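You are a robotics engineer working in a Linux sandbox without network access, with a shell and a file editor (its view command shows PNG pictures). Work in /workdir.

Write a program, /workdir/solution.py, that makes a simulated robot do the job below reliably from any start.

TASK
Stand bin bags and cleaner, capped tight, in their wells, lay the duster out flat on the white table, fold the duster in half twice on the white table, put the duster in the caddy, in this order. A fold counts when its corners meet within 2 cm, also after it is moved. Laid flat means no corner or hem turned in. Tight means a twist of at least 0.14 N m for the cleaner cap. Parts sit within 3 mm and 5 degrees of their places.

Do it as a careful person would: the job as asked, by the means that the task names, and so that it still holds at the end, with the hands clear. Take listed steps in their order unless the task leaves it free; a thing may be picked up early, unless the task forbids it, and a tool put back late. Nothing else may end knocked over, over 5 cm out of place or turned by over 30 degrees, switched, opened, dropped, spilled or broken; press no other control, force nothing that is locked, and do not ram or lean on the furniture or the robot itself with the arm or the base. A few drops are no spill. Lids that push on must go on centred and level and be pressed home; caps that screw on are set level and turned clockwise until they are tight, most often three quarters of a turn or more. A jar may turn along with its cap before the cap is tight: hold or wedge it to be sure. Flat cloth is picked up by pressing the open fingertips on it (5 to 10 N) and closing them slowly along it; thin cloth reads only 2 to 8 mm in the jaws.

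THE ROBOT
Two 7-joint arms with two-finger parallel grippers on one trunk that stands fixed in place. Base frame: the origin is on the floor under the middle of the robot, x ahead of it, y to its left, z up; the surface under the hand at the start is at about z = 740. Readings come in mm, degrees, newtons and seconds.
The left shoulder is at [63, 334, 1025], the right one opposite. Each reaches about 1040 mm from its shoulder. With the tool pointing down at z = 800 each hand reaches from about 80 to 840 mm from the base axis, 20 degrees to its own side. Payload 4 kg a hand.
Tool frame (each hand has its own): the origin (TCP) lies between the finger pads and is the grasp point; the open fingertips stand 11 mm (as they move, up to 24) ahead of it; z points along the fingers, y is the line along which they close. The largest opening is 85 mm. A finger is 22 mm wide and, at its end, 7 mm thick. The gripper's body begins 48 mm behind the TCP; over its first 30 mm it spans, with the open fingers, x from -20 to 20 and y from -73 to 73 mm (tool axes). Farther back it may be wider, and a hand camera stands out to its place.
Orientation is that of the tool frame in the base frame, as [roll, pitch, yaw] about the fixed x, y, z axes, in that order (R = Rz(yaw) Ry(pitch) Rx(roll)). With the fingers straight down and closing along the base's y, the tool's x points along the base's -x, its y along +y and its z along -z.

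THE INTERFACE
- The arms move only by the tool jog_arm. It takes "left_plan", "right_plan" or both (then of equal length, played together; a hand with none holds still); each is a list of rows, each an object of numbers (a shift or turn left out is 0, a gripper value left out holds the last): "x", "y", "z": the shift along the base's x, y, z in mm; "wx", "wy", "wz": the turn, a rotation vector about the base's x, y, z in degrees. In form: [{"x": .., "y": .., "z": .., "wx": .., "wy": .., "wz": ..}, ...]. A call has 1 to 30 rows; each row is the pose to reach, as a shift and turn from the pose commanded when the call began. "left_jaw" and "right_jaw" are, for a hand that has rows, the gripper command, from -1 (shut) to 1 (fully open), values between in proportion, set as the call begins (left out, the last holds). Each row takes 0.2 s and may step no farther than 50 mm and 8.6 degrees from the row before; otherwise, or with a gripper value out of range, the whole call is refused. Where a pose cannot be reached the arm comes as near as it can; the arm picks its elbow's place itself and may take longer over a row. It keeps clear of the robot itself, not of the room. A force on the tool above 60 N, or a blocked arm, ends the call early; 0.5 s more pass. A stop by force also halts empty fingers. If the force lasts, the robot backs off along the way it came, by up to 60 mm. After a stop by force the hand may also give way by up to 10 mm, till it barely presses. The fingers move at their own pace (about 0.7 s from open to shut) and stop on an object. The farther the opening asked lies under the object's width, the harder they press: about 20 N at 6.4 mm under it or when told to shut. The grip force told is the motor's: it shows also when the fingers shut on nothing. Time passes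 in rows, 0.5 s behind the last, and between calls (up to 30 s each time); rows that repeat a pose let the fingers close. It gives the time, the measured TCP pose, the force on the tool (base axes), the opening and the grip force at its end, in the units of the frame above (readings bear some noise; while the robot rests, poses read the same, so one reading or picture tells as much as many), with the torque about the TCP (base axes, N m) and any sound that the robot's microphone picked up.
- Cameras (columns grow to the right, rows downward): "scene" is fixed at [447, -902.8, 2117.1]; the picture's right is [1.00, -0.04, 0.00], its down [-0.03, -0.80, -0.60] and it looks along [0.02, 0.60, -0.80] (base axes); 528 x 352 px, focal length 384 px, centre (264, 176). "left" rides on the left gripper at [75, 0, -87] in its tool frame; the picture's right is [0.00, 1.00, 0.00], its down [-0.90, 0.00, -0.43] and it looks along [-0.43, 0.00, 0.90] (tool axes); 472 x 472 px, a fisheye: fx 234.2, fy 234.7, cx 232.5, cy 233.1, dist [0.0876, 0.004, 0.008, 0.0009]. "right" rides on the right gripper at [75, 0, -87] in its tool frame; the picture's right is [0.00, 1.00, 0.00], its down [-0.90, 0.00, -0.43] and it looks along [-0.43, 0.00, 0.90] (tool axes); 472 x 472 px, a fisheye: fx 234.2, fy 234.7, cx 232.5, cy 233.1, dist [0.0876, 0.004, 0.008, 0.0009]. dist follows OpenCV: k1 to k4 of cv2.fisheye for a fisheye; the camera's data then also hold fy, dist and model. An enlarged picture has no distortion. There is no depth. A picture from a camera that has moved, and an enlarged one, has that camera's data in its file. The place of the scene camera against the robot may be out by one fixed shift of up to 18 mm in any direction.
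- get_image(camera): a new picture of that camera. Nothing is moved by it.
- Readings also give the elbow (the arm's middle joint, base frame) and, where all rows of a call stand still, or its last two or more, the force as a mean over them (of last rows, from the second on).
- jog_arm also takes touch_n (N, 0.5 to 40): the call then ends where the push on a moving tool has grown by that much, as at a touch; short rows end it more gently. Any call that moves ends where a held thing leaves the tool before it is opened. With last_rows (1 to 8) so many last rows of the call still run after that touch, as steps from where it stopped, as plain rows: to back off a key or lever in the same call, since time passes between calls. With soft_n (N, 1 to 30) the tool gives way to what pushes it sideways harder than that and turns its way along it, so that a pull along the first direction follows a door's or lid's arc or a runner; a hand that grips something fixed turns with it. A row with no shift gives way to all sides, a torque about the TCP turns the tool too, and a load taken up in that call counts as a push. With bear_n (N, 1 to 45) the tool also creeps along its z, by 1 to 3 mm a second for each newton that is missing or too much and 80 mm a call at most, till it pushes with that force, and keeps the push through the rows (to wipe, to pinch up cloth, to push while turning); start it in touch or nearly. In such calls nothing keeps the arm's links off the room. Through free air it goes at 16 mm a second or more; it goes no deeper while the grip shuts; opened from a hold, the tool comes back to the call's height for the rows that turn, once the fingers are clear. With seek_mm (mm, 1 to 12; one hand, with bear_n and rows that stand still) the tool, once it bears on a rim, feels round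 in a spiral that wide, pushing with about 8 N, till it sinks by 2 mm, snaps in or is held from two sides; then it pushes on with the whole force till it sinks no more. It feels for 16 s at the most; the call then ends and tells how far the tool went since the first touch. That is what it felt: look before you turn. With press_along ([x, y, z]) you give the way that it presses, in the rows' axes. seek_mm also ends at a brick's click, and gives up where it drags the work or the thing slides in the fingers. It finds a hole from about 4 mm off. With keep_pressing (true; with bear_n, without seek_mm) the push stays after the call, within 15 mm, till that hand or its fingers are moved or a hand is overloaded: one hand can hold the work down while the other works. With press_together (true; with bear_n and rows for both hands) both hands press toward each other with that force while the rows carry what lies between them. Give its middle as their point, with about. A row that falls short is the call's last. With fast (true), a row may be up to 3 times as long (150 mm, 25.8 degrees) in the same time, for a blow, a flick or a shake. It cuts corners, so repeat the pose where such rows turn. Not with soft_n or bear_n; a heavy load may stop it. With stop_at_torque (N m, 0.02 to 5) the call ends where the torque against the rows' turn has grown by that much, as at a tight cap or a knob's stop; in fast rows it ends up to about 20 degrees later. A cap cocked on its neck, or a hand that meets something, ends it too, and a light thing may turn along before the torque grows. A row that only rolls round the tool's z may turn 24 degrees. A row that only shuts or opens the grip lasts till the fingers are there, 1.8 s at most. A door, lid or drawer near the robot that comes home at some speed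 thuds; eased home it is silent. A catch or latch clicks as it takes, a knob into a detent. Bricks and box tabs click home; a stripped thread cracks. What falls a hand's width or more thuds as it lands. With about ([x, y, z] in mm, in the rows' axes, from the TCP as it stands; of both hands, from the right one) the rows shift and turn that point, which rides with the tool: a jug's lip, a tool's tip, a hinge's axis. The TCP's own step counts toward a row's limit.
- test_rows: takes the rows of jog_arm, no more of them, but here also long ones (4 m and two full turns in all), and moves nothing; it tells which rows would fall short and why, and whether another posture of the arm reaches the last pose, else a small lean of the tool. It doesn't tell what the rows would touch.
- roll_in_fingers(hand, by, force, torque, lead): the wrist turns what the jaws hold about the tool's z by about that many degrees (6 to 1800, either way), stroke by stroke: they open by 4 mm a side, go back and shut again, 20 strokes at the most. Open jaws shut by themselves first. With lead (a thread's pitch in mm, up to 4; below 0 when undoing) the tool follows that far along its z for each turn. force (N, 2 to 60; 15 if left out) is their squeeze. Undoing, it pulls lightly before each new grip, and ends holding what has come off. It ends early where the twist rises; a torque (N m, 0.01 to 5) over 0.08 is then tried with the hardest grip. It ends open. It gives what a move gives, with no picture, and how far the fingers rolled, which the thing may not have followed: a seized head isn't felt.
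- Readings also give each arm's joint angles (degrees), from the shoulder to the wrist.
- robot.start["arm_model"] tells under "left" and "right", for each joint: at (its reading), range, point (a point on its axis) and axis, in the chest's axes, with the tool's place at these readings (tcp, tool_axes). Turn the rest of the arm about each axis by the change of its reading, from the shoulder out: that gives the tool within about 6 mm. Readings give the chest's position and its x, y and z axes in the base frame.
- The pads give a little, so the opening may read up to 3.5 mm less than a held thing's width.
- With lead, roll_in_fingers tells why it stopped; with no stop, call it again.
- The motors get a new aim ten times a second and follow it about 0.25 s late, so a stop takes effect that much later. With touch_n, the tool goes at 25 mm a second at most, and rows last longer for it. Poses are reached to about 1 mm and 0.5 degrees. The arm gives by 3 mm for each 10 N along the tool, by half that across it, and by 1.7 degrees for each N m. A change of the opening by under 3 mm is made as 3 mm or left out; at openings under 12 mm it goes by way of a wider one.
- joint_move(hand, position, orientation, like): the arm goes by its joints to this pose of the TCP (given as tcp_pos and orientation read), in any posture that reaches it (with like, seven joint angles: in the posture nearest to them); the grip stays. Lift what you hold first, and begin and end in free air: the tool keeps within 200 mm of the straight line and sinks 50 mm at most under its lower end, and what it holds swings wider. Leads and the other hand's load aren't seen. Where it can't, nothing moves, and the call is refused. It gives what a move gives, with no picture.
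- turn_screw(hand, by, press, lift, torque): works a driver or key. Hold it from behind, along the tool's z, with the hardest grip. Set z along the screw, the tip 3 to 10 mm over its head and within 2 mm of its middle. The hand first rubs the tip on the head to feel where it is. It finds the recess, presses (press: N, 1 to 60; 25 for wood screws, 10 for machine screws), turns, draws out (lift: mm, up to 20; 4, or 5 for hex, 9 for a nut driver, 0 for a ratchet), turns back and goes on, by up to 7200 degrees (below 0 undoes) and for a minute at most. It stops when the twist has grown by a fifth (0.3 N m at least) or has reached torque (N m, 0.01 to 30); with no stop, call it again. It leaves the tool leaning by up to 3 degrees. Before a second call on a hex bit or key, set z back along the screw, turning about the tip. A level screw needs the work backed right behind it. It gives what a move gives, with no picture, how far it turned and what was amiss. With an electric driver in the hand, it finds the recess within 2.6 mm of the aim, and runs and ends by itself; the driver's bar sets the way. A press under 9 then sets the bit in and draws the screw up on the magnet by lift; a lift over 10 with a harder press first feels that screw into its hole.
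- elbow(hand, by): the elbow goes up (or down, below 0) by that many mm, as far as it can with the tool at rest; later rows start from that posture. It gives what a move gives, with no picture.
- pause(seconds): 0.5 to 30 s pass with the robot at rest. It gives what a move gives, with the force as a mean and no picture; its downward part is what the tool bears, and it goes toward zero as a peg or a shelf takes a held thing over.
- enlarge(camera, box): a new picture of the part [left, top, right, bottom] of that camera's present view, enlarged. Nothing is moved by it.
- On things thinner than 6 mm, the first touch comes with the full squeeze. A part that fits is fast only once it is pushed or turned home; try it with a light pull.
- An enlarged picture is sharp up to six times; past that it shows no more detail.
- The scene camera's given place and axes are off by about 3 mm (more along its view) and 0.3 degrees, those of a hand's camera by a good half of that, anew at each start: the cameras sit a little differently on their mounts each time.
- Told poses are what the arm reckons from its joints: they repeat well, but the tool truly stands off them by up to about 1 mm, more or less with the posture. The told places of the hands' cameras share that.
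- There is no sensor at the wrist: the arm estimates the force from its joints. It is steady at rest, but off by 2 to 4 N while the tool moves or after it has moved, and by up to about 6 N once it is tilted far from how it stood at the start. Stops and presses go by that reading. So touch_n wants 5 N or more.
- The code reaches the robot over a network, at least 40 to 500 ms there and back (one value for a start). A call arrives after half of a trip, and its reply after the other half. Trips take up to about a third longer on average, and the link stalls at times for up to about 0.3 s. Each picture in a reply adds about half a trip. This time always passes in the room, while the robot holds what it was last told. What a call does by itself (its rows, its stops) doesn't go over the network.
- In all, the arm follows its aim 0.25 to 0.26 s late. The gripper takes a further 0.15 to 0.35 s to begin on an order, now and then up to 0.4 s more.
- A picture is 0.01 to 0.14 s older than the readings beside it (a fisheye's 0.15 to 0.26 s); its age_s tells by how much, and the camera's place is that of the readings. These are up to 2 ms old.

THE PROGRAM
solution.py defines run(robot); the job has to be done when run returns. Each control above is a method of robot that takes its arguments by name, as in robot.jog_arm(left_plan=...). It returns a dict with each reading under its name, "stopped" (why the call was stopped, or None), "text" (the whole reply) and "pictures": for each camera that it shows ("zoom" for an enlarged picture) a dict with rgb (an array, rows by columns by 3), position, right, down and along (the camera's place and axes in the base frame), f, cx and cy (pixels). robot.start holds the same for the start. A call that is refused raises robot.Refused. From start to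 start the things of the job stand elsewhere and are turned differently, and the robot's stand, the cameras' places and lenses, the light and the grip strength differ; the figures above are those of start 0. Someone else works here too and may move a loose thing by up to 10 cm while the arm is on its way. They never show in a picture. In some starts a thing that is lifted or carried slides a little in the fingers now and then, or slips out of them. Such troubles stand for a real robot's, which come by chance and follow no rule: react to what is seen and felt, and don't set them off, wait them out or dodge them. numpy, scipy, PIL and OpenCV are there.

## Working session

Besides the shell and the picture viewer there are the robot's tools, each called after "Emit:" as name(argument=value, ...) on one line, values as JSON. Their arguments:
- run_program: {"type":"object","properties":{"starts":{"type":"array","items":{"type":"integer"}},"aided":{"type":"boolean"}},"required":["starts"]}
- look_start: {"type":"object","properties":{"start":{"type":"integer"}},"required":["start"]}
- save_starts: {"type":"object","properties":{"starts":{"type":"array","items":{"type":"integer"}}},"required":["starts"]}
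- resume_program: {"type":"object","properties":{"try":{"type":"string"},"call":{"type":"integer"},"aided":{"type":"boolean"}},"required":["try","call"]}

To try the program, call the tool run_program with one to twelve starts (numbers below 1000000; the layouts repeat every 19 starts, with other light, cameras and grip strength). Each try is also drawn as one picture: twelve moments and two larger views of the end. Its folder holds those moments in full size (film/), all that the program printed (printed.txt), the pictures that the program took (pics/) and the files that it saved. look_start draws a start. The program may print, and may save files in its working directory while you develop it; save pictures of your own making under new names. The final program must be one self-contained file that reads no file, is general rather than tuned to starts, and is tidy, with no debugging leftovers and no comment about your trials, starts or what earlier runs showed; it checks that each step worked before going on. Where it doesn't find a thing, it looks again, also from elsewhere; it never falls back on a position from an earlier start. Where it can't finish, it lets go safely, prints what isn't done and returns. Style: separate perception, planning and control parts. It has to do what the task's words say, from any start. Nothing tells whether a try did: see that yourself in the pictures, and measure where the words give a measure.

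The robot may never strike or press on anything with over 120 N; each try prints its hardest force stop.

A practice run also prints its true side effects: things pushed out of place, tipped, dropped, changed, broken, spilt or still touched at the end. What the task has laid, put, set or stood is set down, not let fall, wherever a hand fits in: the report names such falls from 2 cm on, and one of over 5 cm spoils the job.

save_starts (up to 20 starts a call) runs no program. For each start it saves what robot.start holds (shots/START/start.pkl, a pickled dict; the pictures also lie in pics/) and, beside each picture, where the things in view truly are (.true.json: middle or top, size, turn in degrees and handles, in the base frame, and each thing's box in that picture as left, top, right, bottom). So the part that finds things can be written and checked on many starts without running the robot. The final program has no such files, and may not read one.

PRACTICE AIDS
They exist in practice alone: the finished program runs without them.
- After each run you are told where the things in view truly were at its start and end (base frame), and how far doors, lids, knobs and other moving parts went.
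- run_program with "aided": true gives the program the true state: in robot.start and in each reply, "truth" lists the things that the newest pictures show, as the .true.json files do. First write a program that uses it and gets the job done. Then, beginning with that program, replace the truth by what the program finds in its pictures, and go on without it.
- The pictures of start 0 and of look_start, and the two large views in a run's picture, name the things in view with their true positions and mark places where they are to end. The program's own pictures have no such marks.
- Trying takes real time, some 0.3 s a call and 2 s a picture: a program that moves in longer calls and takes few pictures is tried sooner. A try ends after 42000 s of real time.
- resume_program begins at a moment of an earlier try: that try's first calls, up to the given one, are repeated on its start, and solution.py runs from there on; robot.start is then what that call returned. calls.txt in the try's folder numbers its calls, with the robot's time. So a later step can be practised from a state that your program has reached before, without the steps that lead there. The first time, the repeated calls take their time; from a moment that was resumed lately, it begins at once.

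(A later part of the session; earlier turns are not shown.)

```bash
cd /workdir && cat src/g_control.py src/i_duster.py
```

```text
# ======================================================================
# Control
# ======================================================================

FULLY_OPEN = 85.0
MOST_ROWS = 30


class Trouble(Exception):
    """A step did not work; the message says what was seen or felt."""


class Lost(Trouble):
    """A thing shows in none of the looks for it."""


class Rig:
    """The robot's two hands and their cameras, moved and aimed in the base frame."""

    def __init__(self, robot):
        self.robot = robot
        self.reading = dict(robot.start)
        self.lenses = {}
        self.gains = {}
        self.camera_error = {hand: np.zeros(3) for hand in HANDS}

    def call(self, name, **arguments):
        reply = getattr(self.robot, name)(**arguments)
        self.reading.update(reply)
        return reply

    # Readings

    def point(self, hand):
        return vec(*self.reading[hand + "_tcp_pos"])

    def axes(self, hand):
        return Rotation.from_euler("xyz", self.reading[hand + "_orientation"], degrees=True).as_matrix()

    def pose(self, hand):
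        last_joint = self.reading[hand + "_joint angles"][6] * (-1 if hand == "left" else 1)
        return Pose.from_axes(self.point(hand), self.axes(hand), easy_yaw(hand, self.point(hand)) + last_joint)

    def opening(self, hand):
        return self.reading[hand + "_opening"]

    def force(self, hand):
        return vec(*self.reading[hand + "_wrist_force"])

    def twist(self, hand):
        return self.reading[hand + "_ft_torque"][2]

    # Moves

    @staticmethod
    def _jaws(hands, opening):
        if opening is None:
            return {}
        return {hand + "_jaw": float(np.clip(2 * opening / FULLY_OPEN - 1, -1, 1)) for hand in hands}

    @staticmethod
    def _row(base, pose):
        values = (*(pose.point - base.point), *turn_between(base.axes, pose.axes))
        return {key: round(float(value), 3) for key, value in zip(("x", "y", "z", "wx", "wy", "wz"), values)}

    def move(self, goals, step=45.0, opening=None, hold=0, **options):
        """Take each hand through its goals, `step` mm a row; tell whether nothing cut the move short."""
        goals = {hand: way if isinstance(way, list) else [way] for hand, way in goals.items()}
        legs = max(len(way) for way in goals.values())
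        rows = plan_rows({hand: self.pose(hand) for hand in goals}, goals, np.broadcast_to(step, legs))
        rows = {hand: self._eased(poses) + poses[-1:] * hold for hand, poses in rows.items()}
        total = max(len(poses) for poses in rows.values())
        rows = {hand: poses[:1] * (total - len(poses)) + poses for hand, poses in rows.items()}
        for first in range(0, total - 1, MOST_ROWS):
            plans = {hand + "_plan": [self._row(poses[first], pose)
                                      for pose in poses[first + 1:first + 1 + MOST_ROWS]]
                     for hand, poses in rows.items()}
            reply = self.call("jog_arm", **plans, **self._jaws(goals, opening), **options)
            if reply["stopped"] or "out of reach" in reply["text"]:
                return False
        return True

    @staticmethod
    def _eased(poses):
        """The poses with more of them in front where the first one has far to lean."""
        extra = int(norm(turn_between(poses[0].axes, poses[1].axes)) / 8.4)
        return [poses[0].toward(poses[1], i / (extra + 1)) for i in range(extra + 1)] + poses[1:]

    def insist(self, goals, **options):
        """Move, and go on if cloth that slides off the fingers has ended the call."""
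        return self.move(goals, **options) or self.move(goals, **options)

    def aim(self, hand, pose):
        """Go to the pose, and correct what is left of the arm's error."""
        pose = within_reach(hand, pose)
        for _ in range(3):
            self.move({hand: pose})
            if norm(self.point(hand) - pose.point) < 0.4 and norm(turn_between(self.axes(hand), pose.axes)) < 0.25:
                return

    def travel(self, hand, pose, height, **options):
        """Go to the pose by way of at least that height."""
        now = self.pose(hand)
        return self.move({hand: [now.at(max(now.point[2], height)), pose.at(max(pose.point[2], height)), pose]},
                         **options)

    def stay(self, hands, rows, opening=None, **options):
        plans = {hand + "_plan": [{"z": 0.0}] * rows for hand in hands}
        return self.call("jog_arm", **plans, **self._jaws(hands, opening), **options)

    def bear(self, hands, force):
        """Creep down till each hand presses with about that force."""
        for _ in range(4):
            self.stay(hands, 4, bear_n=force, press_along=[0, 0, -1])
            if all(self.force(hand)[2] > force - 3 for hand in hands):
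                return

    def roll(self, hand, angle, **options):
        """Turn the hand about the upright, anticlockwise seen from above."""
        steps = math.ceil(abs(angle) / (10 if options else 20))
        rows = [{"wz": angle * (step + 1) / steps} for step in range(steps)]
        return self.call("jog_arm", **{hand + "_plan": rows + rows[-1:]}, **options)

    def unwind(self, hand, pose):
        """Go by the joints to the pose, with the elbow up and the wrist untwisted."""
        side = -1 if hand == "left" else 1
        like = [side * heading(outward(hand, pose.point)), 20, 0, 85, 0, 75,
                side * (pose.yaw - easy_yaw(hand, pose.point))]
        orientation = Rotation.from_matrix(pose.axes).as_euler("xyz", degrees=True)
        self.call("joint_move", hand=hand, position=pose.point.tolist(), orientation=orientation.tolist(),
                  like=[float(angle) for angle in like])

    # Pictures

    def picture(self, hand):
        data = self.call("get_image", camera=hand)["pictures"][hand]
        to_tool = self.axes(hand).T
        self.lenses[hand] = (data, to_tool @ (data["position"] - self.point(hand)),
                             {key: to_tool @ data[key] for key in ("right", "down", "along")})
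        if hand not in self.gains:
            self.gains[hand] = colour_gains(data["rgb"])
        return self._camera(hand, data)

    def _camera(self, hand, data):
        return Camera({**data, "rgb": data["rgb"] * self.gains[hand],
                       "position": data["position"] - self.axes(hand) @ self.camera_error[hand]})

    def close_up(self, hand, centre, half):
        """An enlarged picture of the level square round `centre`; None if that is out of view."""
        if hand not in self.lenses:
            self.picture(hand)
        data, mount, axes = self.lenses[hand]
        tool = self.axes(hand)
        lens = Camera({**data, "position": self.point(hand) + tool @ mount,
                       **{key: tool @ axis for key, axis in axes.items()}})
        square = vec((1, 1, 0), (1, -1, 0), (-1, 1, 0), (-1, -1, 0), (1, 0, 0), (-1, 0, 0), (0, 1, 0), (0, -1, 0))
        pixels = lens.project(centre + square * np.append(np.broadcast_to(half, 2), 0))
        size = vec(*lens.rgb.shape[1::-1])
        low, high = np.clip(pixels.min(0), 20, size - 20), np.clip(pixels.max(0), 20, size - 20)
        if (high - low).min() < 12:
            return None
        box = [int(low[0]), int(low[1]), math.ceil(high[0]), math.ceil(high[1])]
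        return self.enlarged(hand, box)

    def enlarged(self, hand, box):
        if hand not in self.lenses:
            self.picture(hand)
        return self._camera(hand, self.call("enlarge", camera=hand, box=box)["pictures"]["zoom"])


# ----------------------------------------------------------------------
# The duster
# ----------------------------------------------------------------------

class ClothHands:
    """Looks at the duster, pinches it and lets it go."""

    def __init__(self, rig, scene):
        self.rig, self.scene = rig, scene
        self.centre = flat_middle(scene.table, scene.caddy) + vec(60, 280)

    def rest(self, *hands):
        for hand in hands:
            pose = self.rig.pose(hand)
            if norm(pose.point - REST[hand].point) > 20:
                self.rig.insist({hand: pose.at(max(pose.point[2], CLEAR_Z))}, opening=FULLY_OPEN)
                self.rig.unwind(hand, REST[hand])

    def look(self, z=TABLE_Z + 4, distance=400):
        """A sharp view of the whole duster from above its middle."""
        rig, table = self.rig, self.scene.table
        spots = [table.low + spot for spot in vec((200, 650), (250, 950), (250, 300), (400, 650))]
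        for _ in range(9):
            hand = "left" if self.centre[1] > table.low[1] + 760 else "right"
            self.rest(other(hand))
            rig.insist({hand: rig.pose(hand).at(max(rig.point(hand)[2], CLEAR_Z))}, opening=FULLY_OPEN)
            rig.unwind(hand, viewing_pose(hand, at_height(self.centre, z), distance))
            rig.stay([hand], 1)
            outline = ClothView([rig.picture(hand)], (table.low + table.high) / 2, TABLE_SIZE / 2 + 30, z, 2).outline()
            if len(outline) < 100:
                if not spots:
                    break
                self.centre = spots.pop(0)
                continue
            low, high = outline.min(0) - 15, outline.max(0) + 15
            seen_from, self.centre = self.centre, (low + high) / 2
            if norm(self.centre - seen_from) < 80:
                counts = np.ceil((high - low) / 200).astype(int)
                half = (high - low) / counts / 2
                tiles = [rig.close_up(hand, at_height(low + half * (2 * vec(*tile) + 1), z), half + 6)
                         for tile in np.ndindex(*counts)]
                return ClothView([tile for tile in tiles if tile], self.centre, (high - low) / 2, z, 0.7)
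        raise Lost("the duster was not found on the table")

    def sight(self, hand, corner, inward, z=TABLE_Z + 4, reach=25):
        """The corner nearest to where one is expected, as the hand's own camera sees it; None if none is."""
        camera = self.rig.close_up(hand, at_height(corner, z), reach + 22)
        tips = ClothView([camera], corner, reach + 22, z, 0.7).corners_near(corner, inward, reach) if camera else []
        return min(tips, key=lambda tip: norm(tip - corner), default=None)

    def hover(self, pinches):
        rig = self.rig
        opening = max(pinch.stack.opening for pinch in pinches.values())
        self.rest(*(hand for hand in HANDS if hand not in pinches))
        ways = {hand: [pinch.start.at(CLEAR_Z), pinch.start.shifted(z=55)] for hand, pinch in pinches.items()}
        if not rig.move(ways, opening=opening, hold=1):
            raise Trouble("the hands did not get over the duster")

    def pinch(self, pinches, force=7):
        """Press the open fingertips on the duster and close them along it, the inner ones staying put."""
        rig = self.rig
        stack = next(iter(pinches.values())).stack
        rig.move({hand: pinch.start for hand, pinch in pinches.items()}, step=20)
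        rig.bear(pinches, force)
        for share in (0.66, 0.33, 0):
            width = stack.ridge + (stack.opening - stack.ridge) * share
            self._slide(pinches, width, width if share else 0, force)
        rig.move({hand: rig.pose(hand).shifted(*pinch.inward * 4, 12) for hand, pinch in pinches.items()}, step=12)
        self.check_hold(pinches)

    def _slide(self, pinches, width, opening, force, shares=(0.15, 0.6, 1)):
        goals = {}
        for hand, pinch in pinches.items():
            now, was = self.rig.pose(hand), self.rig.opening(hand)
            fingertips = now.backed(-tips_ahead(was)).point[2] + was / 2 * math.sin(math.radians(now.lean @ pinch.inward))
            goals[hand] = [now.toward(pinch.pose(width, fingertips), share) for share in shares]
        self.rig.move(goals, opening=opening, bear_n=force, press_along=[0, 0, -1])

    def check_hold(self, hands):
        if min(self.rig.opening(hand) for hand in hands) < 1.8:
            raise Trouble("the duster is not between the fingers")

    def carry(self, ways, step):
        arrived = self.rig.move(ways, step=step, hold=1)
        self.check_hold(ways)
        if not arrived:
            raise Trouble("the duster could not be carried all the way")

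    def release(self, outward, stack, opening, force=5):
        """Pin the duster under one finger of each hand while the other one opens `outward`."""
        rig = self.rig
        rig.bear(outward, force)
        pins = {}
        for hand, way in outward.items():
            pose = rig.pose(hand)
            tips = pose.backed(-tips_ahead(0)).point[:2]
            pins[hand] = Pinch(hand, tips - way * rig.opening(hand) / 2, -way, pose.yaw, stack)
        for width in np.linspace(stack.ridge, opening, 4)[1:]:
            self._slide(pins, width, width, force, shares=(0, 0.5, 1))
        rig.move({hand: rig.pose(hand).shifted(z=15) for hand in outward}, step=8)
        rig.insist({hand: rig.pose(hand).shifted(z=60) for hand in outward}, step=20)

    def let_go(self):
        """Set down whatever the hands still hold of the duster, and take them away."""
        rig = self.rig
        for hand in HANDS:
            pose = rig.pose(hand)
            if 1 < rig.opening(hand) < 25 and pose.point[2] > TABLE_Z + 60:
                over_caddy = self.scene.caddy.gap(pose.point) < 40
                rig.move({hand: pose.at(TABLE_Z + (85 if over_caddy else 50))}, step=25)
        for hand in HANDS:
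            if rig.opening(hand) < 25:
                rig.stay([hand], 2, opening=50)
        self.rest(*HANDS)


class Folding:
    """Lays the duster out flat, folds it twice and puts it in the caddy's tray."""

    SKEW = 9.0

    def __init__(self, rig, scene):
        self.rig, self.scene = rig, scene
        self.hands = ClothHands(rig, scene)
        self.chance = np.random.default_rng(0)

    # Laying out

    def lay_flat(self):
        """Shake the duster out till it lies flat where it can be folded; return its corners."""
        table, caddy = self.scene.table, self.scene.caddy
        middle = flat_middle(table, caddy)
        for _ in range(24):
            view = self.hands.look()
            corners = view.flat_corners()
            if corners is not None and self._foldable(corners, middle):
                return corners
            try:
                spread = plan_spread(view.hem_runs(), table, caddy, self.chance)
                if spread:
                    self._spread(spread, middle)
                else:
                    self._trail(plan_trail(view, table, caddy, self.chance), middle)
            except Trouble as trouble:
                print(f"Trouble: {trouble}.")
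                self.hands.let_go()
        raise Trouble("the duster did not come to lie flat")

    def _foldable(self, corners, middle):
        return (norm(corners.mean(0) - middle) < 40 and abs(heading(corners[1] - corners[0])) < 12
                and self.scene.caddy.gap(corners).min() > 25 and self.scene.table.holds(corners, 4).all())

    def _spread(self, spread, middle):
        hands = self.hands
        hands.hover(spread.pinches)
        hands.pinch(spread.pinches)
        hands.carry(spread.ways(middle), step=[30] + [40] * 5 + [25] * 3)
        hands.centre = middle
        hands.release({hand: vec(-spread.side, 0) for hand in HANDS}, SINGLE, 60)

    def _trail(self, plan, middle):
        if plan is None:
            raise Trouble("no edge of the duster is within reach")
        hands, (pinch, turn) = self.hands, plan
        hands.hover({"left": pinch})
        hands.pinch({"left": pinch})
        hands.carry({"left": trail_way(pinch, turn, middle)}, step=[30, 45, 45, 30, 25])
        hands.centre = middle + vec(-20, 70)
        hands.release({"left": -direction(heading(pinch.inward) + turn)}, SINGLE, 60)

    # Folding

    def fold_first(self, corners):
        """Take the near corners over onto the far ones; return where those lay at the last."""
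        hands = self.hands
        near, far = dict(right=corners[0], left=corners[3]), dict(right=corners[1], left=corners[2])
        left = unit(near["left"] - near["right"])
        ahead = -left_of(left)
        within = {"left": -left, "right": left}

        def pinches():
            return {hand: Pinch.on_edge(hand, near[hand] + within[hand] * CORNER_INSET, ahead,
                                        heading(-within[hand]) % 360 + (180 if hand == "left" else -180))
                    for hand in HANDS}

        def ways(shares):
            return {hand: fold_way(pinch, at_height(far[hand] + within[hand] * CORNER_INSET + left * self.SKEW
                                                    - ahead * SINGLE.bite, TABLE_Z + 13), shares)
                    for hand, pinch in pinches().items()}

        hands.hover(pinches())
        for hand in HANDS:
            seen = hands.sight(hand, near[hand], ahead + within[hand], reach=10)
            if seen is None:
                raise Trouble("the duster no longer lies where it was seen")
            near[hand] = (near[hand] + seen) / 2
        hands.pinch(pinches())
        hands.carry(ways(np.arange(1, 9) / 10), step=40)
        for share in (0.96, 1.0):
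            for hand in HANDS:
                seen = hands.sight(hand, far[hand], within[hand] - ahead)
                far[hand] = far[hand] if seen is None else seen
            hands.carry(ways([share]), step=20)
        hands.centre = corners.mean(0) + ahead * DUSTER_SIDE / 4
        hands.release({hand: ahead for hand in HANDS}, replace(SINGLE, drop=-4), 70)
        return far

    def fold_second(self, far):
        """Take the right end of the strip over onto its left end."""
        hands = self.hands
        left = unit(far["left"] - far["right"])
        nearer = left_of(left)
        edge = far["right"] + nearer * 35
        goal = at_height(far["left"] + nearer * 35 - left * (DOUBLE.bite - 12), TABLE_Z + 24)
        pinch = min((Pinch.on_edge(hand, edge, left, stack=DOUBLE) for hand in HANDS),
                    key=lambda pinch: 2 * strain(pinch.hand, pinch.start)
                    + strain(pinch.hand, Pose(goal + vec(0, 0, 24), pinch.yaw, left * 10)))
        hands.hover({pinch.hand: pinch})
        hands.pinch({pinch.hand: pinch})
        hands.carry({pinch.hand: fold_way(pinch, goal, np.arange(1, 11) / 10)}, step=[40] * 8 + [20] * 2)
        hands.centre = far["left"] + (nearer - left) * DUSTER_SIDE / 4
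        hands.release({pinch.hand: left}, replace(DOUBLE, drop=-6), 80)

    # Into the tray

    def put_in_tray(self, view):
        """Take the folded duster by its fold and draw it over the tray's wall."""
        hands, caddy = self.hands, self.scene.caddy
        outline = view.outline()
        middle = (outline.min(0) + outline.max(0)) / 2
        fold = outline[(np.abs(outline[:, 0] - middle[0]) < 40) & (outline[:, 1] < middle[1])]
        slope, y = np.polyfit(fold[:, 0] - middle[0], fold[:, 1], 1)
        pinch = Pinch.on_edge("right", vec(middle[0], y), unit(vec(-slope, 1)), stack=FOURFOLD)
        yaw = pinch.yaw + wrap(heading(caddy.to_tray) - heading(pinch.inward))
        hands.hover({"right": pinch})
        hands.pinch({"right": pinch}, force=8)
        way = [tips_pose("right", at_height(caddy.tray + caddy.to_tray * along, TABLE_Z + height), yaw,
                         caddy.to_tray * lean)
               for along, height, lean in ((175, 70, 0), (100, 65, -25), (30, 50, -25), (-15, 30, -25), (-30, 24, 15))]
        hands.carry({"right": way}, step=[20, 20, 15, 15, 15])
        hands.centre = caddy.tray
        hands.release({"right": -caddy.to_tray}, replace(FOURFOLD, drop=8), 60, force=7)
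```

```bash
cd /workdir && cat src/b_vision.py
```

```text
# ======================================================================
# Perception
# ======================================================================

class TopView:
    """Pictures from one viewpoint, redrawn as seen from straight above on the level z.

    Rows run along x and columns along y; later pictures cover earlier ones.
    """

    def __init__(self, cameras, centre, half, z, step):
        self.camera, self.z, self.step = cameras[0], z, step
        half = np.broadcast_to(np.asarray(half, float), 2)
        self.origin = np.asarray(centre, float)[:2] - half
        rows, columns = np.mgrid[:int(2 * half[0] / step), :int(2 * half[1] / step)]
        self.places = np.dstack([self.origin[0] + rows * step, self.origin[1] + columns * step,
                                 np.full(rows.shape, z)])
        self.rgb = np.ones(rows.shape + (3,), np.float32)
        self.seen = np.zeros(rows.shape, bool)
        for camera in cameras:
            pixels = camera.project(self.places).astype(np.float32)
            last = vec(*camera.rgb.shape[1::-1]) - 1
            margin = np.minimum(pixels, last - pixels).min(-1)
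            share = np.where(self.seen, np.clip((margin - 2) / 12, 0, 1), margin > 0)[..., None]
            drawn = cv2.remap(camera.rgb.astype(np.float32), pixels[..., 0], pixels[..., 1], cv2.INTER_CUBIC,
                              borderMode=cv2.BORDER_REPLICATE)
            self.rgb += (share * (drawn.clip(1, 255) - self.rgb)).astype(np.float32)
            self.seen |= margin > 0

    def place(self, cell):
        return self.origin + np.asarray(cell, float) * self.step

    def cell(self, place):
        return (np.asarray(place, float)[..., :2] - self.origin) / self.step

    def sample(self, image, places):
        cells = np.moveaxis(self.cell(places), -1, 0)
        return ndimage.map_coordinates(np.asarray(image, np.float32), cells, order=1, mode="nearest")

    def disc(self, diameter):
        size = int(diameter / self.step) | 1
        return cv2.getStructuringElement(cv2.MORPH_ELLIPSE, (size, size))

    def morph(self, image, operation, diameter):
        if image.dtype == bool:
            return cv2.morphologyEx(image.astype(np.uint8), operation, self.disc(diameter)) > 0
        return cv2.morphologyEx(image, operation, self.disc(diameter))

    def blur(self, image, sigma):
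        return cv2.GaussianBlur(np.asarray(image, np.float32), (0, 0), sigma / self.step)

    def outline_of(self, mask):
        contours, _ = cv2.findContours(mask.astype(np.uint8), cv2.RETR_EXTERNAL, cv2.CHAIN_APPROX_NONE)
        return self.place(max(contours, key=len)[:, 0, ::-1]) if contours else np.zeros((0, 2))


def largest_patch(mask):
    labels, count = ndimage.label(mask)
    if not count:
        return mask
    return ndimage.binary_fill_holes(labels == 1 + np.argmax(np.bincount(labels.ravel())[1:]))


def colour_gains(rgb):
    """The factors that take out the colour cast which the brightest grey parts of a picture show."""
    pixels = rgb.reshape(-1, 3)[::7].astype(float)
    grey = pixels[pixels.min(1) > 0.7 * pixels.max(1)]
    white = grey[grey.sum(1) >= np.percentile(grey.sum(1), 70)].mean(0)
    return (white.mean() / white).astype(np.float32)


def ramp(values, low, high):
    return np.clip((values - low) / (high - low), 0, 1)


def colour_shares(rgb):
    """How much each pixel is of the caddy's blue, of the cleaner's teal, and black."""
    red, green, blue = np.moveaxis(rgb.astype(np.float32), -1, 0)
    blueness = ramp(np.minimum(blue - red, 2.5 * (blue - green)) / (blue + 10), 0.12, 0.24)
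    teal = ramp((green - red) / (green + 10), 0.05, 0.2) * ramp((green - blue) / (green + 10), 0.0, 0.05)
    teal *= ramp((blue - red) / (green + 10), -0.02, 0.04)
    black = ramp(green / np.percentile(green, 85), 0.6, 0.4) * (1 - blueness) * (1 - teal)
    return {"blue": blueness, "teal": teal, "black": black}


# ----------------------------------------------------------------------
# Table and caddy
# ----------------------------------------------------------------------

@dataclass
class Table:
    """The white table's top, from its near right corner `low` to its far left corner `high`."""
    low: np.ndarray
    high: np.ndarray

    def holds(self, places, margin=0.0):
        places = np.asarray(places)[..., :2]
        return ((places > self.low + margin) & (places < self.high - margin)).all(-1)


def find_table(camera):
    """The table, from a picture of its near and left edges; None if they do not show."""
    view = TopView([camera], (370, 400), (230, 400), TABLE_Z, 2.0)
    light = np.log(view.blur(view.rgb.mean(-1), 1.5) + 10)
    grey = view.blur(view.rgb[..., 2], 2) > 0.7 * view.blur(view.rgb[..., 1], 2) - 3
    usable = view.morph(view.seen & grey, cv2.MORPH_ERODE, 16)
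    usable[:6] = usable[-6:] = usable[:, :6] = usable[:, -6:] = False

    def edges(light, usable, sign):
        light = ndimage.uniform_filter1d(light, 7, axis=1)
        rise = np.roll(light, -1, axis=0) - np.roll(light, 1, axis=0)
        step = rise - (np.roll(rise, 4, axis=0) + np.roll(rise, -4, axis=0)) / 2
        sharp = np.tanh(np.minimum(np.abs(rise), np.abs(step)) / 0.04) * usable * np.where(rise * sign > 0, 1, 0.55)
        share = sharp.sum(1) / np.maximum(usable.sum(1), 0.6 * usable.shape[1])
        rising = np.where(share > 0.62, (np.abs(rise) * usable).sum(1), 0)
        return np.flatnonzero((rising > 0) & (rising == ndimage.maximum_filter1d(rising, 21)))

    middle = slice(0, int(view.cell(vec(0, 480))[1]))
    near = edges(light[:, middle], usable[:, middle], 1)
    if not len(near):
        return None
    top = slice(near[-1] + 5, near[-1] + 130)
    left = edges(light[top].T, usable[top].T, -1)
    left = left[left > middle.stop]
    if not len(left):
        return None
    corner = view.place((near[-1], left[0]))
    return Table(corner - vec(0, TABLE_SIZE[1]), corner + vec(TABLE_SIZE[0], 0))


CADDY_SIZE = vec(220, 300)
CADDY_RIM_Z = TABLE_Z + 30
WELL_RIM_Z = TABLE_Z + 45
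CADDY_FLOOR_Z = TABLE_Z + 4
TRAY_HALF = 107.0


@dataclass
class Caddy:
    """The caddy's middle and the way from its wells to its tray."""
    middle: np.ndarray
    to_tray: np.ndarray

    def place(self, across, along):
        return self.middle + vec(self.to_tray[1], -self.to_tray[0]) * across + self.to_tray * along

    def gap(self, places):
        """How far the places lie outside the caddy's walls."""
        offset = np.asarray(places)[..., :2] - self.middle
        local = np.abs(np.stack([cross2(offset.T, self.to_tray).T, offset @ self.to_tray], -1))
        return np.linalg.norm(np.maximum(local - CADDY_SIZE / 2, 0), axis=-1)

    @property
    def tray(self):
        return self.place(0, 40)


def blue_patch(cameras, table):
    """The outline of the largest blue patch over the table, at the height of the caddy's rim."""
    view = TopView(cameras, (table.low + table.high) / 2, TABLE_SIZE / 2, CADDY_RIM_Z, 1.5)
    mask = view.morph((colour_shares(view.rgb)["blue"] > 0.5) & view.seen, cv2.MORPH_OPEN, 4)
    outline = view.outline_of(largest_patch(view.morph(mask, cv2.MORPH_CLOSE, 12)))
    return outline if len(outline) > 200 else None


def fit_caddy(outline):
    """The caddy, if the outline is that of its whole rim; the wells are taken to be to the right."""
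    middle, sides, angle = cv2.minAreaRect(outline.astype(np.float32))
    if np.abs(np.sort(sides) - CADDY_SIZE).max() > 9:
        return None
    lengthwise = direction(angle + (90 if sides[1] > sides[0] else 0))
    return Caddy(vec(*middle), lengthwise * np.sign(lengthwise[1]))


# ----------------------------------------------------------------------
# Round things
# ----------------------------------------------------------------------

@dataclass(frozen=True)
class Round:
    """A round thing.

    `rims` are the radii of the circles on its top, whose edge has the colour `top`, if any.
    Its side has the colour `side` at the `marked` heights and not at the `plain` ones.
    """
    name: str
    radius: float
    height: float
    rims: tuple
    top: str
    side: str = ""
    marked: tuple = ()
    plain: tuple = ()


ROLL = Round("bin bag roll", 18.0, 120.0, (18.0,), "black", "black", (8, 30, 53, 97, 113), (66, 84))
BOTTLE = Round("cleaner bottle", 25.0, 140.0, (3.5, 11.5, 12.5), "", "teal", (51, 96.5), (20, 36, 112))
CAP = Round("cleaner cap", 17.0, 21.0, (17.0,), "teal", "teal", (4, 17))
CAPPED = replace(BOTTLE, name="capped cleaner", height=147.0, rims=CAP.rims, top=CAP.top)
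SMALL_WELL = Round("small well", 23.0, 45.0, (20.8, 22.6), "blue")
LARGE_WELL = Round("large well", 30.0, 45.0, (25.8, 28.0, 29.9), "blue")
WELL_PLACES = {SMALL_WELL: (-56, -112), LARGE_WELL: (52, -112)}


class SideView:
    """One picture's colours, for asking where on the table a round thing shows."""

    def __init__(self, camera, table):
        self.camera, self.table = camera, table
        self.shares = colour_shares(camera.rgb)

    def _sample(self, colour, points, against_table):
        pixels = self.camera.project(points)
        share = ndimage.map_coordinates(self.shares[colour], np.moveaxis(pixels[..., ::-1], -1, 0), order=1)
        if colour == "black" and against_table:
            share *= self.table.holds(self.camera.slide(points, TABLE_Z), 3)
        return share

    def match(self, thing, feet, axis):
        """From 0 to 1, how like the thing the picture is where it would run from `feet` along `axis`."""
        front = self.camera.position - feet
        front -= np.outer(front @ axis, axis)
        front /= np.linalg.norm(front, axis=1, keepdims=True) + 1e-9
        side = np.cross(axis, front)

        def share(height, offsets, against_table=True):
            return np.mean([self._sample(thing.side, feet + axis * height + front * ahead + side * aside,
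                                         against_table) for ahead, aside in offsets], axis=0)

        def facing(height):
            return share(height, [direction(angle) * thing.radius for angle in (-50, -17, 17, 50)],
                         against_table=height * axis[2] < 20)

        beside = [(0, -thing.radius - 7), (0, thing.radius + 7)]
        marks = [facing(height) - 0.7 * share(height, beside) for height in thing.marked]
        plain = np.mean([facing(height) for height in thing.plain or (-6, thing.height + 6)], axis=0)
        if thing is CAP and axis[2]:
            marks.append(share(thing.height, [(ahead, aside) for ahead in (-10, 0, 10) for aside in (-10, 0, 10)]))
            plain = share(thing.height, [(-thing.radius - 7, 0)]) + share(0, [(thing.radius + 7, 0)])
        return (np.min(marks, axis=0) + np.mean(marks, axis=0)) / 2 - 0.6 * plain


def level_axes(angles):
    return [np.append(direction(angle), 0) for angle in angles]


def likely_places(views, thing, low, high, axes=((0, 0, 1),), step=3.0):
    """(match, middle, axis) of the places between two corners that look most like the thing."""
    grid = np.mgrid[low[0]:high[0]:step, low[1]:high[1]:step].reshape(2, -1).T
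    found = []
    for axis in np.asarray(axes, float):
        height = thing.height / 2 if axis[2] else thing.radius
        middles = np.column_stack([grid, np.full(len(grid), TABLE_Z + height)])
        matches = np.array([view.match(thing, middles - axis * thing.height / 2, axis) for view in views])
        match = (np.sort(matches, axis=0)[-2:].mean(0)).clip(0)
        for _ in range(3):
            best = match.argmax()
            found.append((float(match[best]), middles[best], axis))
            match[np.linalg.norm(grid - grid[best], axis=1) < 30] = 0
    return sorted(found, key=lambda place: -place[0])


def find_rims(camera, thing, near, reach):
    """The middle of the thing's top within `reach` of `near`, and from 0 to 1 how clearly it shows."""
    outer = max(thing.rims) + 2
    view = TopView([camera], near, reach + outer, near[2], 0.25)
    slope_x, slope_y = np.gradient(np.log(view.blur(view.rgb[..., 0], 0.3) + 10))
    slope = (slope_x + 1j * slope_y) * view.seen
    edges = slope ** 2 / (np.abs(slope) ** 2 + 0.007 ** 2)
    half = int(outer / view.step)
    x, y = np.mgrid[-half:half + 1, -half:half + 1] * view.step
    rings = sum(np.exp(-0.5 * ((np.hypot(x, y) - radius) / 0.25) ** 2) for radius in thing.rims)
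    score = signal.fftconvolve(edges, rings / rings.sum() * np.exp(-2j * np.arctan2(y, x)), "same").real
    score[np.linalg.norm(view.places[..., :2] - near[:2], axis=-1) > reach] = 0
    peak = np.unravel_index(score.argmax(), score.shape)
    if score[peak] <= 0:
        return near, 0.0
    labels, _ = ndimage.label(score > 0.85 * score[peak])
    middle = view.place(ndimage.center_of_mass(score * (labels == labels[peak])))
    rim = middle + np.array([direction(angle) for angle in range(0, 360, 10)]) * (outer - 3)
    shares = {colour: view.sample(share, rim).mean() for colour, share in colour_shares(view.rgb).items()}
    fits = shares[thing.top] > 0.4 if thing.top else shares["blue"] + shares["teal"] < 0.4
    return at_height(middle, near[2]), float(score[peak] * fits)


def shows_hollow(camera, top):
    """Whether the cap, seen from straight above, shows its dark inside."""
    view = TopView([camera], top, CAP.radius, top[2], 0.5)
    spokes = np.array([direction(angle) for angle in range(0, 360, 10)])
    inside, rim = (view.sample(view.rgb[..., 1], top[:2] + spokes * radius) for radius in (9, 15))
    return np.median(inside / rim) < 0.7
```

```bash
cd /workdir && cat src/h_things.py
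```

```text
# ----------------------------------------------------------------------
# Looking round
# ----------------------------------------------------------------------

CLEAR_Z = 960.0
REST = {"left": Pose(vec(400, 540, 1050), 200.0), "right": Pose(vec(430, -400, 1050), 180.0)}


class Scene:
    """What has been seen on the table, and the looks that find it."""

    def __init__(self, rig):
        self.rig = rig
        self.table = None
        self.caddy = None
        self.standing = {}
        self.lying = {}
        self.load = None

    def without(self, *things):
        return {thing: top for thing, top in self.standing.items() if thing not in things}

    def go(self, pose, opening=None):
        """Take the right hand to the pose over whatever stands in the way, and check its load."""
        if not self.load:
            self.rig.travel("right", pose, CLEAR_Z, opening=opening, hold=1)
            return
        height = passing_height(self.rig.pose("right"), pose, self.load, self.standing, self.caddy)
        self.rig.travel("right", pose, height, step=30, hold=1)
        self.check_load()

    def check_load(self):
        if self.rig.opening("right") < self.load.width - 6:
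            thing, self.load = self.load.thing, None
            self.rig.stay(["right"], 2, opening=self.rig.opening("right") + 10)
            raise Trouble(f"the {thing.name} is not between the fingers")

    def look_from(self, target, distance, yaw=180.0):
        if self.load:
            distance = max(distance, WELL_RIM_Z + 20 + self.load.hang - CAMERA_ON_TOOL[2] - target[2])
        self.go(viewing_pose("right", target, distance, yaw), opening=FULLY_OPEN)

    def locate_table(self):
        for place in ((430, 300), (370, 420), (470, 500), (330, 340)):
            self.rig.move({"left": Pose(vec(*place, 1050), 180.0)}, hold=1)
            self.table = find_table(self.rig.picture("left"))
            if self.table:
                self.rig.move({"left": REST["left"]})
                return
        raise Trouble("the white table's edges were not found")

    def locate_caddy(self):
        """Find the caddy from above its middle, where its rim is its outline."""
        spots = [self.table.low + spot for spot in vec((290, 300), (290, 550), (400, 200), (150, 350))]
        middle = self.caddy.middle if self.caddy else spots.pop(0)
        for _ in range(8):
            target = at_height(middle, CADDY_RIM_Z)
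            self.look_from(target, 305)
            outline = blue_patch([self.rig.picture("right"), self.rig.close_up("right", target, (135, 175))],
                                 self.table)
            if outline is None:
                if not spots:
                    break
                middle = spots.pop(0)
                continue
            caddy, middle = fit_caddy(outline), (outline.min(0) + outline.max(0)) / 2
            if caddy and norm(caddy.middle - target[:2]) < 70:
                self.caddy = caddy
                return
        raise Trouble("the caddy was not found")

    def top_of(self, thing, near, yaw=180.0, reach=25.0):
        """The middle of the thing's top, seen from straight above; None if it is not near there."""
        for look in range(4):
            self.look_from(near, 175, yaw)
            camera = self.rig.close_up("right", near, reach + thing.radius)
            top, clearness = find_rims(camera, thing, near, reach)
            if clearness > 0.5 and norm(top - near) < 5:
                return top
            if clearness > 0.35 and norm(top - near) >= 5:
                near, reach = top, 12.0
            elif look == 0 or clearness > 0.35:
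                yaw += 40 if yaw < 200 else -40
            else:
                break
        return None

    def locate_well(self, well):
        """The well's rim, seen with the hand over the tray."""
        for _ in range(3):
            near = at_height(self.caddy.place(*WELL_PLACES[well]), WELL_RIM_Z)
            top = self.top_of(well, near, heading(self.caddy.to_tray), reach=10.0)
            if top is not None:
                return top
            self.locate_caddy()
        raise Trouble(f"the {well.name} was not found")

    def calibrate_camera(self):
        """Measure how far the right camera's view is off, by seeing one well from two sides."""
        first = self.locate_well(SMALL_WELL)
        first_axes = self.rig.axes("right")
        second = self.top_of(SMALL_WELL, first, self.rig.pose("right").yaw + 170, reach=8.0)
        if second is not None:
            error = np.linalg.solve((first_axes - self.rig.axes("right"))[:2, :2], (first - second)[:2])
            if norm(error) < 6:
                self.rig.camera_error["right"] += np.append(error, 0)

    def side_views(self, depth, places):
        """Slanting views to both sides from each place along the table, `depth` in from its near edge."""
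        views = []
        for along in places:
            self.look_from(at_height(self.table.low + vec(depth, along), TABLE_Z), 320)
            views += [SideView(self.rig.enlarged("right", box), self.table)
                      for box in ([25, 30, 255, 260], [215, 30, 445, 260])]
        return views

    def survey(self, things):
        """Find the things, standing or lying, looking from more places while one is missing."""
        self.standing = self.without(*things)
        self.lying = {}
        area = self.table.low, self.table.low + vec(520, 820)
        views = []
        for depth, places in ((170, (80, 250, 420, 590)), (330, (650, 450, 250, 80)), (90, (160, 340, 520, 720))):
            views += self.side_views(depth, places)
            things = [thing for thing in things if not self._stands(thing, likely_places(views, thing, *area))
                      and not self._lies(thing, likely_places(views[-8:], thing, *area,
                                                              level_axes(range(0, 360, 15)), step=6.0))]
            if not things:
                return
        raise Lost(f"the {things[0].name} was not found on the table")

    def _stands(self, thing, places):
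        for match, middle, _ in places[:3]:
            top = self.top_of(thing, at_height(middle, TABLE_Z + thing.height)) if match > 0.3 else None
            if top is not None:
                self.standing[thing] = top
                return True
        return False

    def _lies(self, thing, places):
        return any(match > 0.25 and self.sees_lying(thing, middle) for match, middle, _ in places[:3])

    def sees_lying(self, thing, near):
        """Whether the thing, seen from straight above, lies on its side near there."""
        for _ in range(3):
            self.look_from(near, 260)
            views = [SideView(self.rig.close_up("right", near, 120), self.table)]
            _, middle, axis = likely_places(views, thing, near - 50, near + 50, level_axes(range(0, 360, 10)))[0]
            places = likely_places(views, thing, middle - 8, middle + 8,
                                   level_axes(heading(axis) + np.arange(-24, 25, 2)), step=1.0)
            places = [place for place in places if place[0] > max(places[0][0] - 0.04, 0.5)]
            if not places:
                return False
            middle, axis = (np.mean([place[part] for place in places], axis=0) for part in (1, 2))
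            if norm(middle - near) < 20:
                self.lying[thing] = middle, unit(axis)
                return True
            near = middle
        return False

    def locate(self, thing):
        """The thing's top as it stands now, searched for anew if it has moved; None if it lies on its side."""
        top = self.top_of(thing, self.standing[thing]) if thing in self.standing else None
        if top is not None:
            self.standing[thing] = top
        elif not (thing in self.lying and self.sees_lying(thing, self.lying[thing][0])):
            self.survey([thing])
        return self.standing.get(thing)


# ----------------------------------------------------------------------
# Bin bags and cleaner
# ----------------------------------------------------------------------

class Stowing:
    """Stands the bin bags and the cleaner, capped tight, in their wells."""

    LEAST_TWIST = 0.22

    def __init__(self, rig, scene):
        self.rig, self.scene = rig, scene

    def persist(self, step, *arguments, tries=5):
        """Do the step, and begin it anew with empty hands as long as it meets trouble."""
        for left in reversed(range(tries)):
            try:
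                return step(*arguments)
            except Trouble as trouble:
                print(f"Trouble: {trouble}.")
                self.free_hands()
                if not left or isinstance(trouble, Lost):
                    raise

    def free_hands(self):
        if self.scene.load:
            try:
                self.set_on_table(self.rig.point("right")[:2])
            except Trouble as trouble:
                print(f"Trouble: {trouble}.")
        self.let_go_of_bottle()
        self.scene.go(self.rig.pose("right").at(CLEAR_Z))

    # Picking and placing

    def pick(self, thing):
        rig, scene, hold = self.rig, self.scene, HOLDS[thing]
        top = self.upright_top(thing)
        opening = hold.width + 26
        pose = clearest_grasp("right", top + vec(0, 0, hold.hang - thing.height), opening, scene.without(thing),
                              scene.caddy)
        scene.go(pose.at(top[2] + 35), opening)
        rig.aim("right", pose.at(top[2] + 35))
        if not rig.move({"right": pose}, touch_n=10):
            raise Trouble(f"the fingers met something on their way round the {thing.name}")
        if not self.closes_on(hold.width):
            raise Trouble(f"the fingers did not close on the {thing.name}")
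        scene.load = hold
        del scene.standing[thing]

    def closes_on(self, width):
        """Shut the right hand; if it holds nothing that wide, open it again and say so."""
        self.rig.stay(["right"], 3, opening=0)
        if abs(self.rig.opening("right") - width + 1) < 4:
            return True
        self.rig.stay(["right"], 2, opening=width + 24)
        return False

    def lower(self, place, rim_z, floor_z):
        """Lower the load past `rim_z` till it stands on `floor_z`; tell whether it got over halfway."""
        rig, hang = self.rig, self.scene.load.hang
        above = Pose(at_height(place, rim_z + hang + 14), rig.pose("right").yaw)
        self.scene.go(above)
        rig.aim("right", above)
        for seek in (rim_z > floor_z, False):
            rig.move({"right": rig.pose("right").at(floor_z + hang + 1)}, touch_n=7, step=3)
            self.scene.check_load()
            rig.stay(["right"], 3, bear_n=6)
            if rig.point("right")[2] - hang < max((rim_z + floor_z) / 2, TABLE_Z + 12):
                return True
            if seek:
                rig.stay(["right"], 2, bear_n=10, seek_mm=6)
        return False

    def let_go(self, floor_z):
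        rig, scene = self.rig, self.scene
        hold, scene.load = scene.load, None
        scene.standing[hold.thing] = at_height(rig.point("right"), floor_z + hold.thing.height)
        rig.stay(["right"], 2, opening=hold.width + 22)
        rig.move({"right": rig.pose("right").at(CLEAR_Z)}, step=30)

    def set_on_table(self, wanted, room=100):
        scene = self.scene
        for _ in range(3):
            spot = free_spot(wanted, scene.table, scene.caddy, scene.standing, room)
            if self.lower(spot, TABLE_Z, TABLE_Z):
                break
            wanted = spot + vec(60, 40)
        self.let_go(TABLE_Z)

    def stand_in_well(self, thing, well):
        scene = self.scene
        self.pick(thing)
        rim = scene.locate_well(well)
        if not self.lower(rim, WELL_RIM_Z, CADDY_FLOOR_Z):
            raise Trouble(f"the {thing.name} did not go down into the {well.name}")
        self.let_go(CADDY_FLOOR_Z)
        top = scene.top_of(thing, scene.standing[thing], reach=12.0)
        scene.locate_caddy()
        if top is None or norm(top[:2] - scene.caddy.place(*WELL_PLACES[well])) > 10:
            raise Trouble(f"the {thing.name} is not seen upright in the {well.name}")

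    # Things that have slipped and fallen over

    def upright_top(self, thing):
        """The thing's top, once it stands the right way up."""
        scene = self.scene
        for _ in range(5):
            top = scene.locate(thing)
            if top is None:
                self.stand_up(thing)
            elif thing is CAP and shows_hollow(self.rig.close_up("right", top, 25), top):
                self.turn_cap_over(top)
            else:
                return top
        raise Trouble(f"the {thing.name} could not be stood up")

    def work_site(self, *things):
        """A free spot beside the caddy that both hands reach."""
        scene = self.scene
        wanted = vec(max(scene.table.low[0] + 90, 400), scene.caddy.middle[1] + 240)
        return free_spot(wanted, scene.table, scene.caddy, scene.without(*things), 140)

    def stand_up(self, thing):
        rig, scene = self.rig, self.scene
        site = self.work_site(thing) + vec(20, 60)
        self.shift_fallen(thing, *scene.lying.pop(thing), site)
        if not scene.sees_lying(thing, at_height(site, TABLE_Z + thing.radius)):
            raise Trouble(f"the {thing.name} is not where it was laid")
        middle, axis = scene.lying.pop(thing)
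        if thing in (BOTTLE, CAPPED):
            label = middle + axis * (np.mean(thing.marked) - thing.height / 2)
            self.straddle(at_height(label - axis * 52, TABLE_Z + 27), axis, 2 * thing.radius)
            if self.closes_on(2 * thing.radius):
                rig.stay(["right"], 2, opening=2 * thing.radius + 24)
            else:
                middle, axis = 2 * label - middle, -axis
        grip_height = min(92.0, 0.76 * thing.height)
        self.tip(thing, middle + axis * (grip_height - thing.height / 2), axis, grip_height)
        scene.standing[thing] = at_height(middle + axis * (grip_height - thing.height / 2), TABLE_Z + thing.height)

    def turn_cap_over(self, top):
        site = self.work_site(CAP) + vec(20, 60)
        del self.scene.standing[CAP]
        self.shift_fallen(CAP, top, vec(0, 1, 0), site)
        self.tip(CAP, at_height(site, top[2] - 5), vec(0, -1, 0), CAP.radius)
        self.tip(CAP, at_height(site, TABLE_Z + CAP.radius), vec(0, -1, 0), CAP.height - 5)
        self.scene.standing[CAP] = at_height(site, top[2])

    def straddle(self, point, axis, width, then_turn=0.0):
        """Bring the open fingers down on both sides of something that runs along `axis`."""
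        pose = Pose(point, yaw_closing_along("right", point, vec(-axis[1], axis[0]), then_turn))
        self.scene.go(pose.shifted(z=60), width + 24)
        self.rig.move({"right": pose}, touch_n=12)

    def shift_fallen(self, thing, middle, axis, site):
        """Lay the thing along y on the site, where the hand can lean over it from either end."""
        rig, scene = self.rig, self.scene
        turn, width = wrap(90 - heading(axis), 180), 2 * thing.radius
        for aside in (0, 16, -16):
            self.straddle(at_height(middle + vec(-axis[1], axis[0], 0) * aside, TABLE_Z + 27), axis, width, turn)
            if self.closes_on(width):
                break
        else:
            raise Trouble(f"the fingers did not close on the fallen {thing.name}")
        scene.load = Hold(replace(thing, radius=thing.height / 2 + 10), 31, width)
        scene.go(Pose(at_height(site, TABLE_Z + 50), rig.pose("right").yaw + turn))
        scene.load = None
        self.put_down(TABLE_Z + 24, width)

    def tip(self, thing, point, axis, rest_height):
        """Turn the thing a quarter, so that the end toward `axis` comes up and `point` rests that high."""
        rig, width = self.rig, 2 * thing.radius
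        yaw = yaw_closing_along("right", point, vec(-axis[1], axis[0]))
        before = Pose(point, yaw, -45 * axis[:2]).backed(12)
        after = Pose(at_height(point, TABLE_Z + rest_height + 25), yaw, 45 * axis[:2]).backed(12)
        self.scene.go(before.backed(55), width + 24)
        rig.move({"right": before}, touch_n=12)
        if not self.closes_on(width):
            raise Trouble(f"the fingers did not close on the fallen {thing.name}")
        rig.move({"right": [before.at(after.point[2]), after]}, step=25, hold=1)
        self.put_down(after.point[2] - 28, width)

    def put_down(self, lowest, width):
        rig = self.rig
        rig.move({"right": rig.pose("right").at(lowest)}, touch_n=6, step=3)
        rig.stay(["right"], 2, opening=width + 24)
        clear = rig.pose("right").backed(55)
        rig.move({"right": [clear, clear.at(CLEAR_Z)]}, step=[15, 45])

    # The cap

    def cap_cleaner(self):
        """Stand the bottle where both hands reach it, hold it, set the cap on and turn it tight."""
        scene = self.scene
        if CAPPED not in scene.standing:
            site = self.work_site(BOTTLE)
            if BOTTLE not in scene.standing or norm(scene.standing[BOTTLE][:2] - site) > 30:
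                self.pick(BOTTLE)
                self.set_on_table(site, 140)
            self.pick(CAP)
            self.hold_bottle(BOTTLE)
            self.set_cap_on()
        else:
            self.hold_bottle(CAPPED)
        self.tighten_cap()
        self.let_go_of_bottle()

    def hold_bottle(self, bottle):
        rig, scene = self.rig, self.scene

        def seen():
            top = scene.top_of(bottle, scene.standing[bottle])
            if top is None:
                del scene.standing[bottle]
                raise Trouble("the bottle is not where it was set down")
            scene.standing[bottle] = top
            return side_hold(top)

        hold = seen()
        rig.move({"left": [Pose(at_height(hold.point + vec(0, 260, 0), CLEAR_Z), hold.yaw, hold.lean * 0.7),
                           hold.backed(75).shifted(z=60), hold.backed(75)]}, opening=FULLY_OPEN)
        hold = seen()
        rig.aim("left", hold.backed(70))
        if not rig.move({"left": hold}, touch_n=10):
            raise Trouble("the left hand met something on its way round the bottle")
        rig.stay(["left"], 3, opening=0)
        if abs(rig.opening("left") - 2 * bottle.radius + 2) > 4:
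            raise Trouble("the left hand did not close on the bottle")
        seen()

    def let_go_of_bottle(self):
        rig = self.rig
        pose = rig.pose("left")
        if norm(pose.lean) > 45:
            rig.stay(["left"], 2, opening=FULLY_OPEN)
            rig.move({"left": [pose.backed(75), pose.backed(75).shifted(y=60, z=120), REST["left"]]},
                     step=[20, 45, 45])

    def set_cap_on(self):
        rig, scene = self.rig, self.scene
        neck = scene.standing[BOTTLE]
        if not self.lower(neck, neck[2], neck[2] - 9):
            raise Trouble("the cap did not go down over the neck")
        rig.stay(["right"], 2, opening=50)
        scene.load = None
        del scene.standing[BOTTLE]
        scene.standing[CAPPED] = at_height(neck, TABLE_Z + CAPPED.height)

    def tighten_cap(self):
        """Turn the cap stroke by stroke till, twice running, it bears a twist well over the one asked for."""
        rig = self.rig
        top = self.scene.standing[CAPPED]
        grip = Pose(top + vec(0, 0, 8), easy_yaw("right", top) + 80)
        firm = 0
        for _ in range(12):
            if norm((rig.point("right") - top)[:2]) > 5:
                self.scene.go(grip.shifted(z=35), 56)
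            rig.move({"right": grip}, opening=50)
            rig.aim("right", grip)
            rig.stay(["right"], 2, opening=0)
            if abs(rig.opening("right") - 2 * CAP.radius) > 3:
                raise Trouble("the fingers did not close on the cap")
            rig.stay(["right"], 3, bear_n=8)
            start = rig.point("right")[2]
            rig.roll("right", -30 if firm else -160, bear_n=8, stop_at_torque=0.45)
            sunk = start - rig.point("right")[2]
            rig.roll("right", -8)
            borne = rig.twist("right") - rig.twist("left")
            rig.stay(["right"], 2, opening=50)
            twist = (borne - rig.twist("right") + rig.twist("left")) / 2
            print(f"Cap stroke: sank {sunk:.1f} mm, twist {twist:.2f} N m.")
            firm = firm + 1 if twist > self.LEAST_TWIST else 0
            grip = grip.shifted(z=-min(max(sunk, 0), 1.5))
            if firm == 2:
                rig.move({"right": rig.pose("right").at(CLEAR_Z)}, step=30)
                return
        raise Trouble("the cap did not get tight")
```

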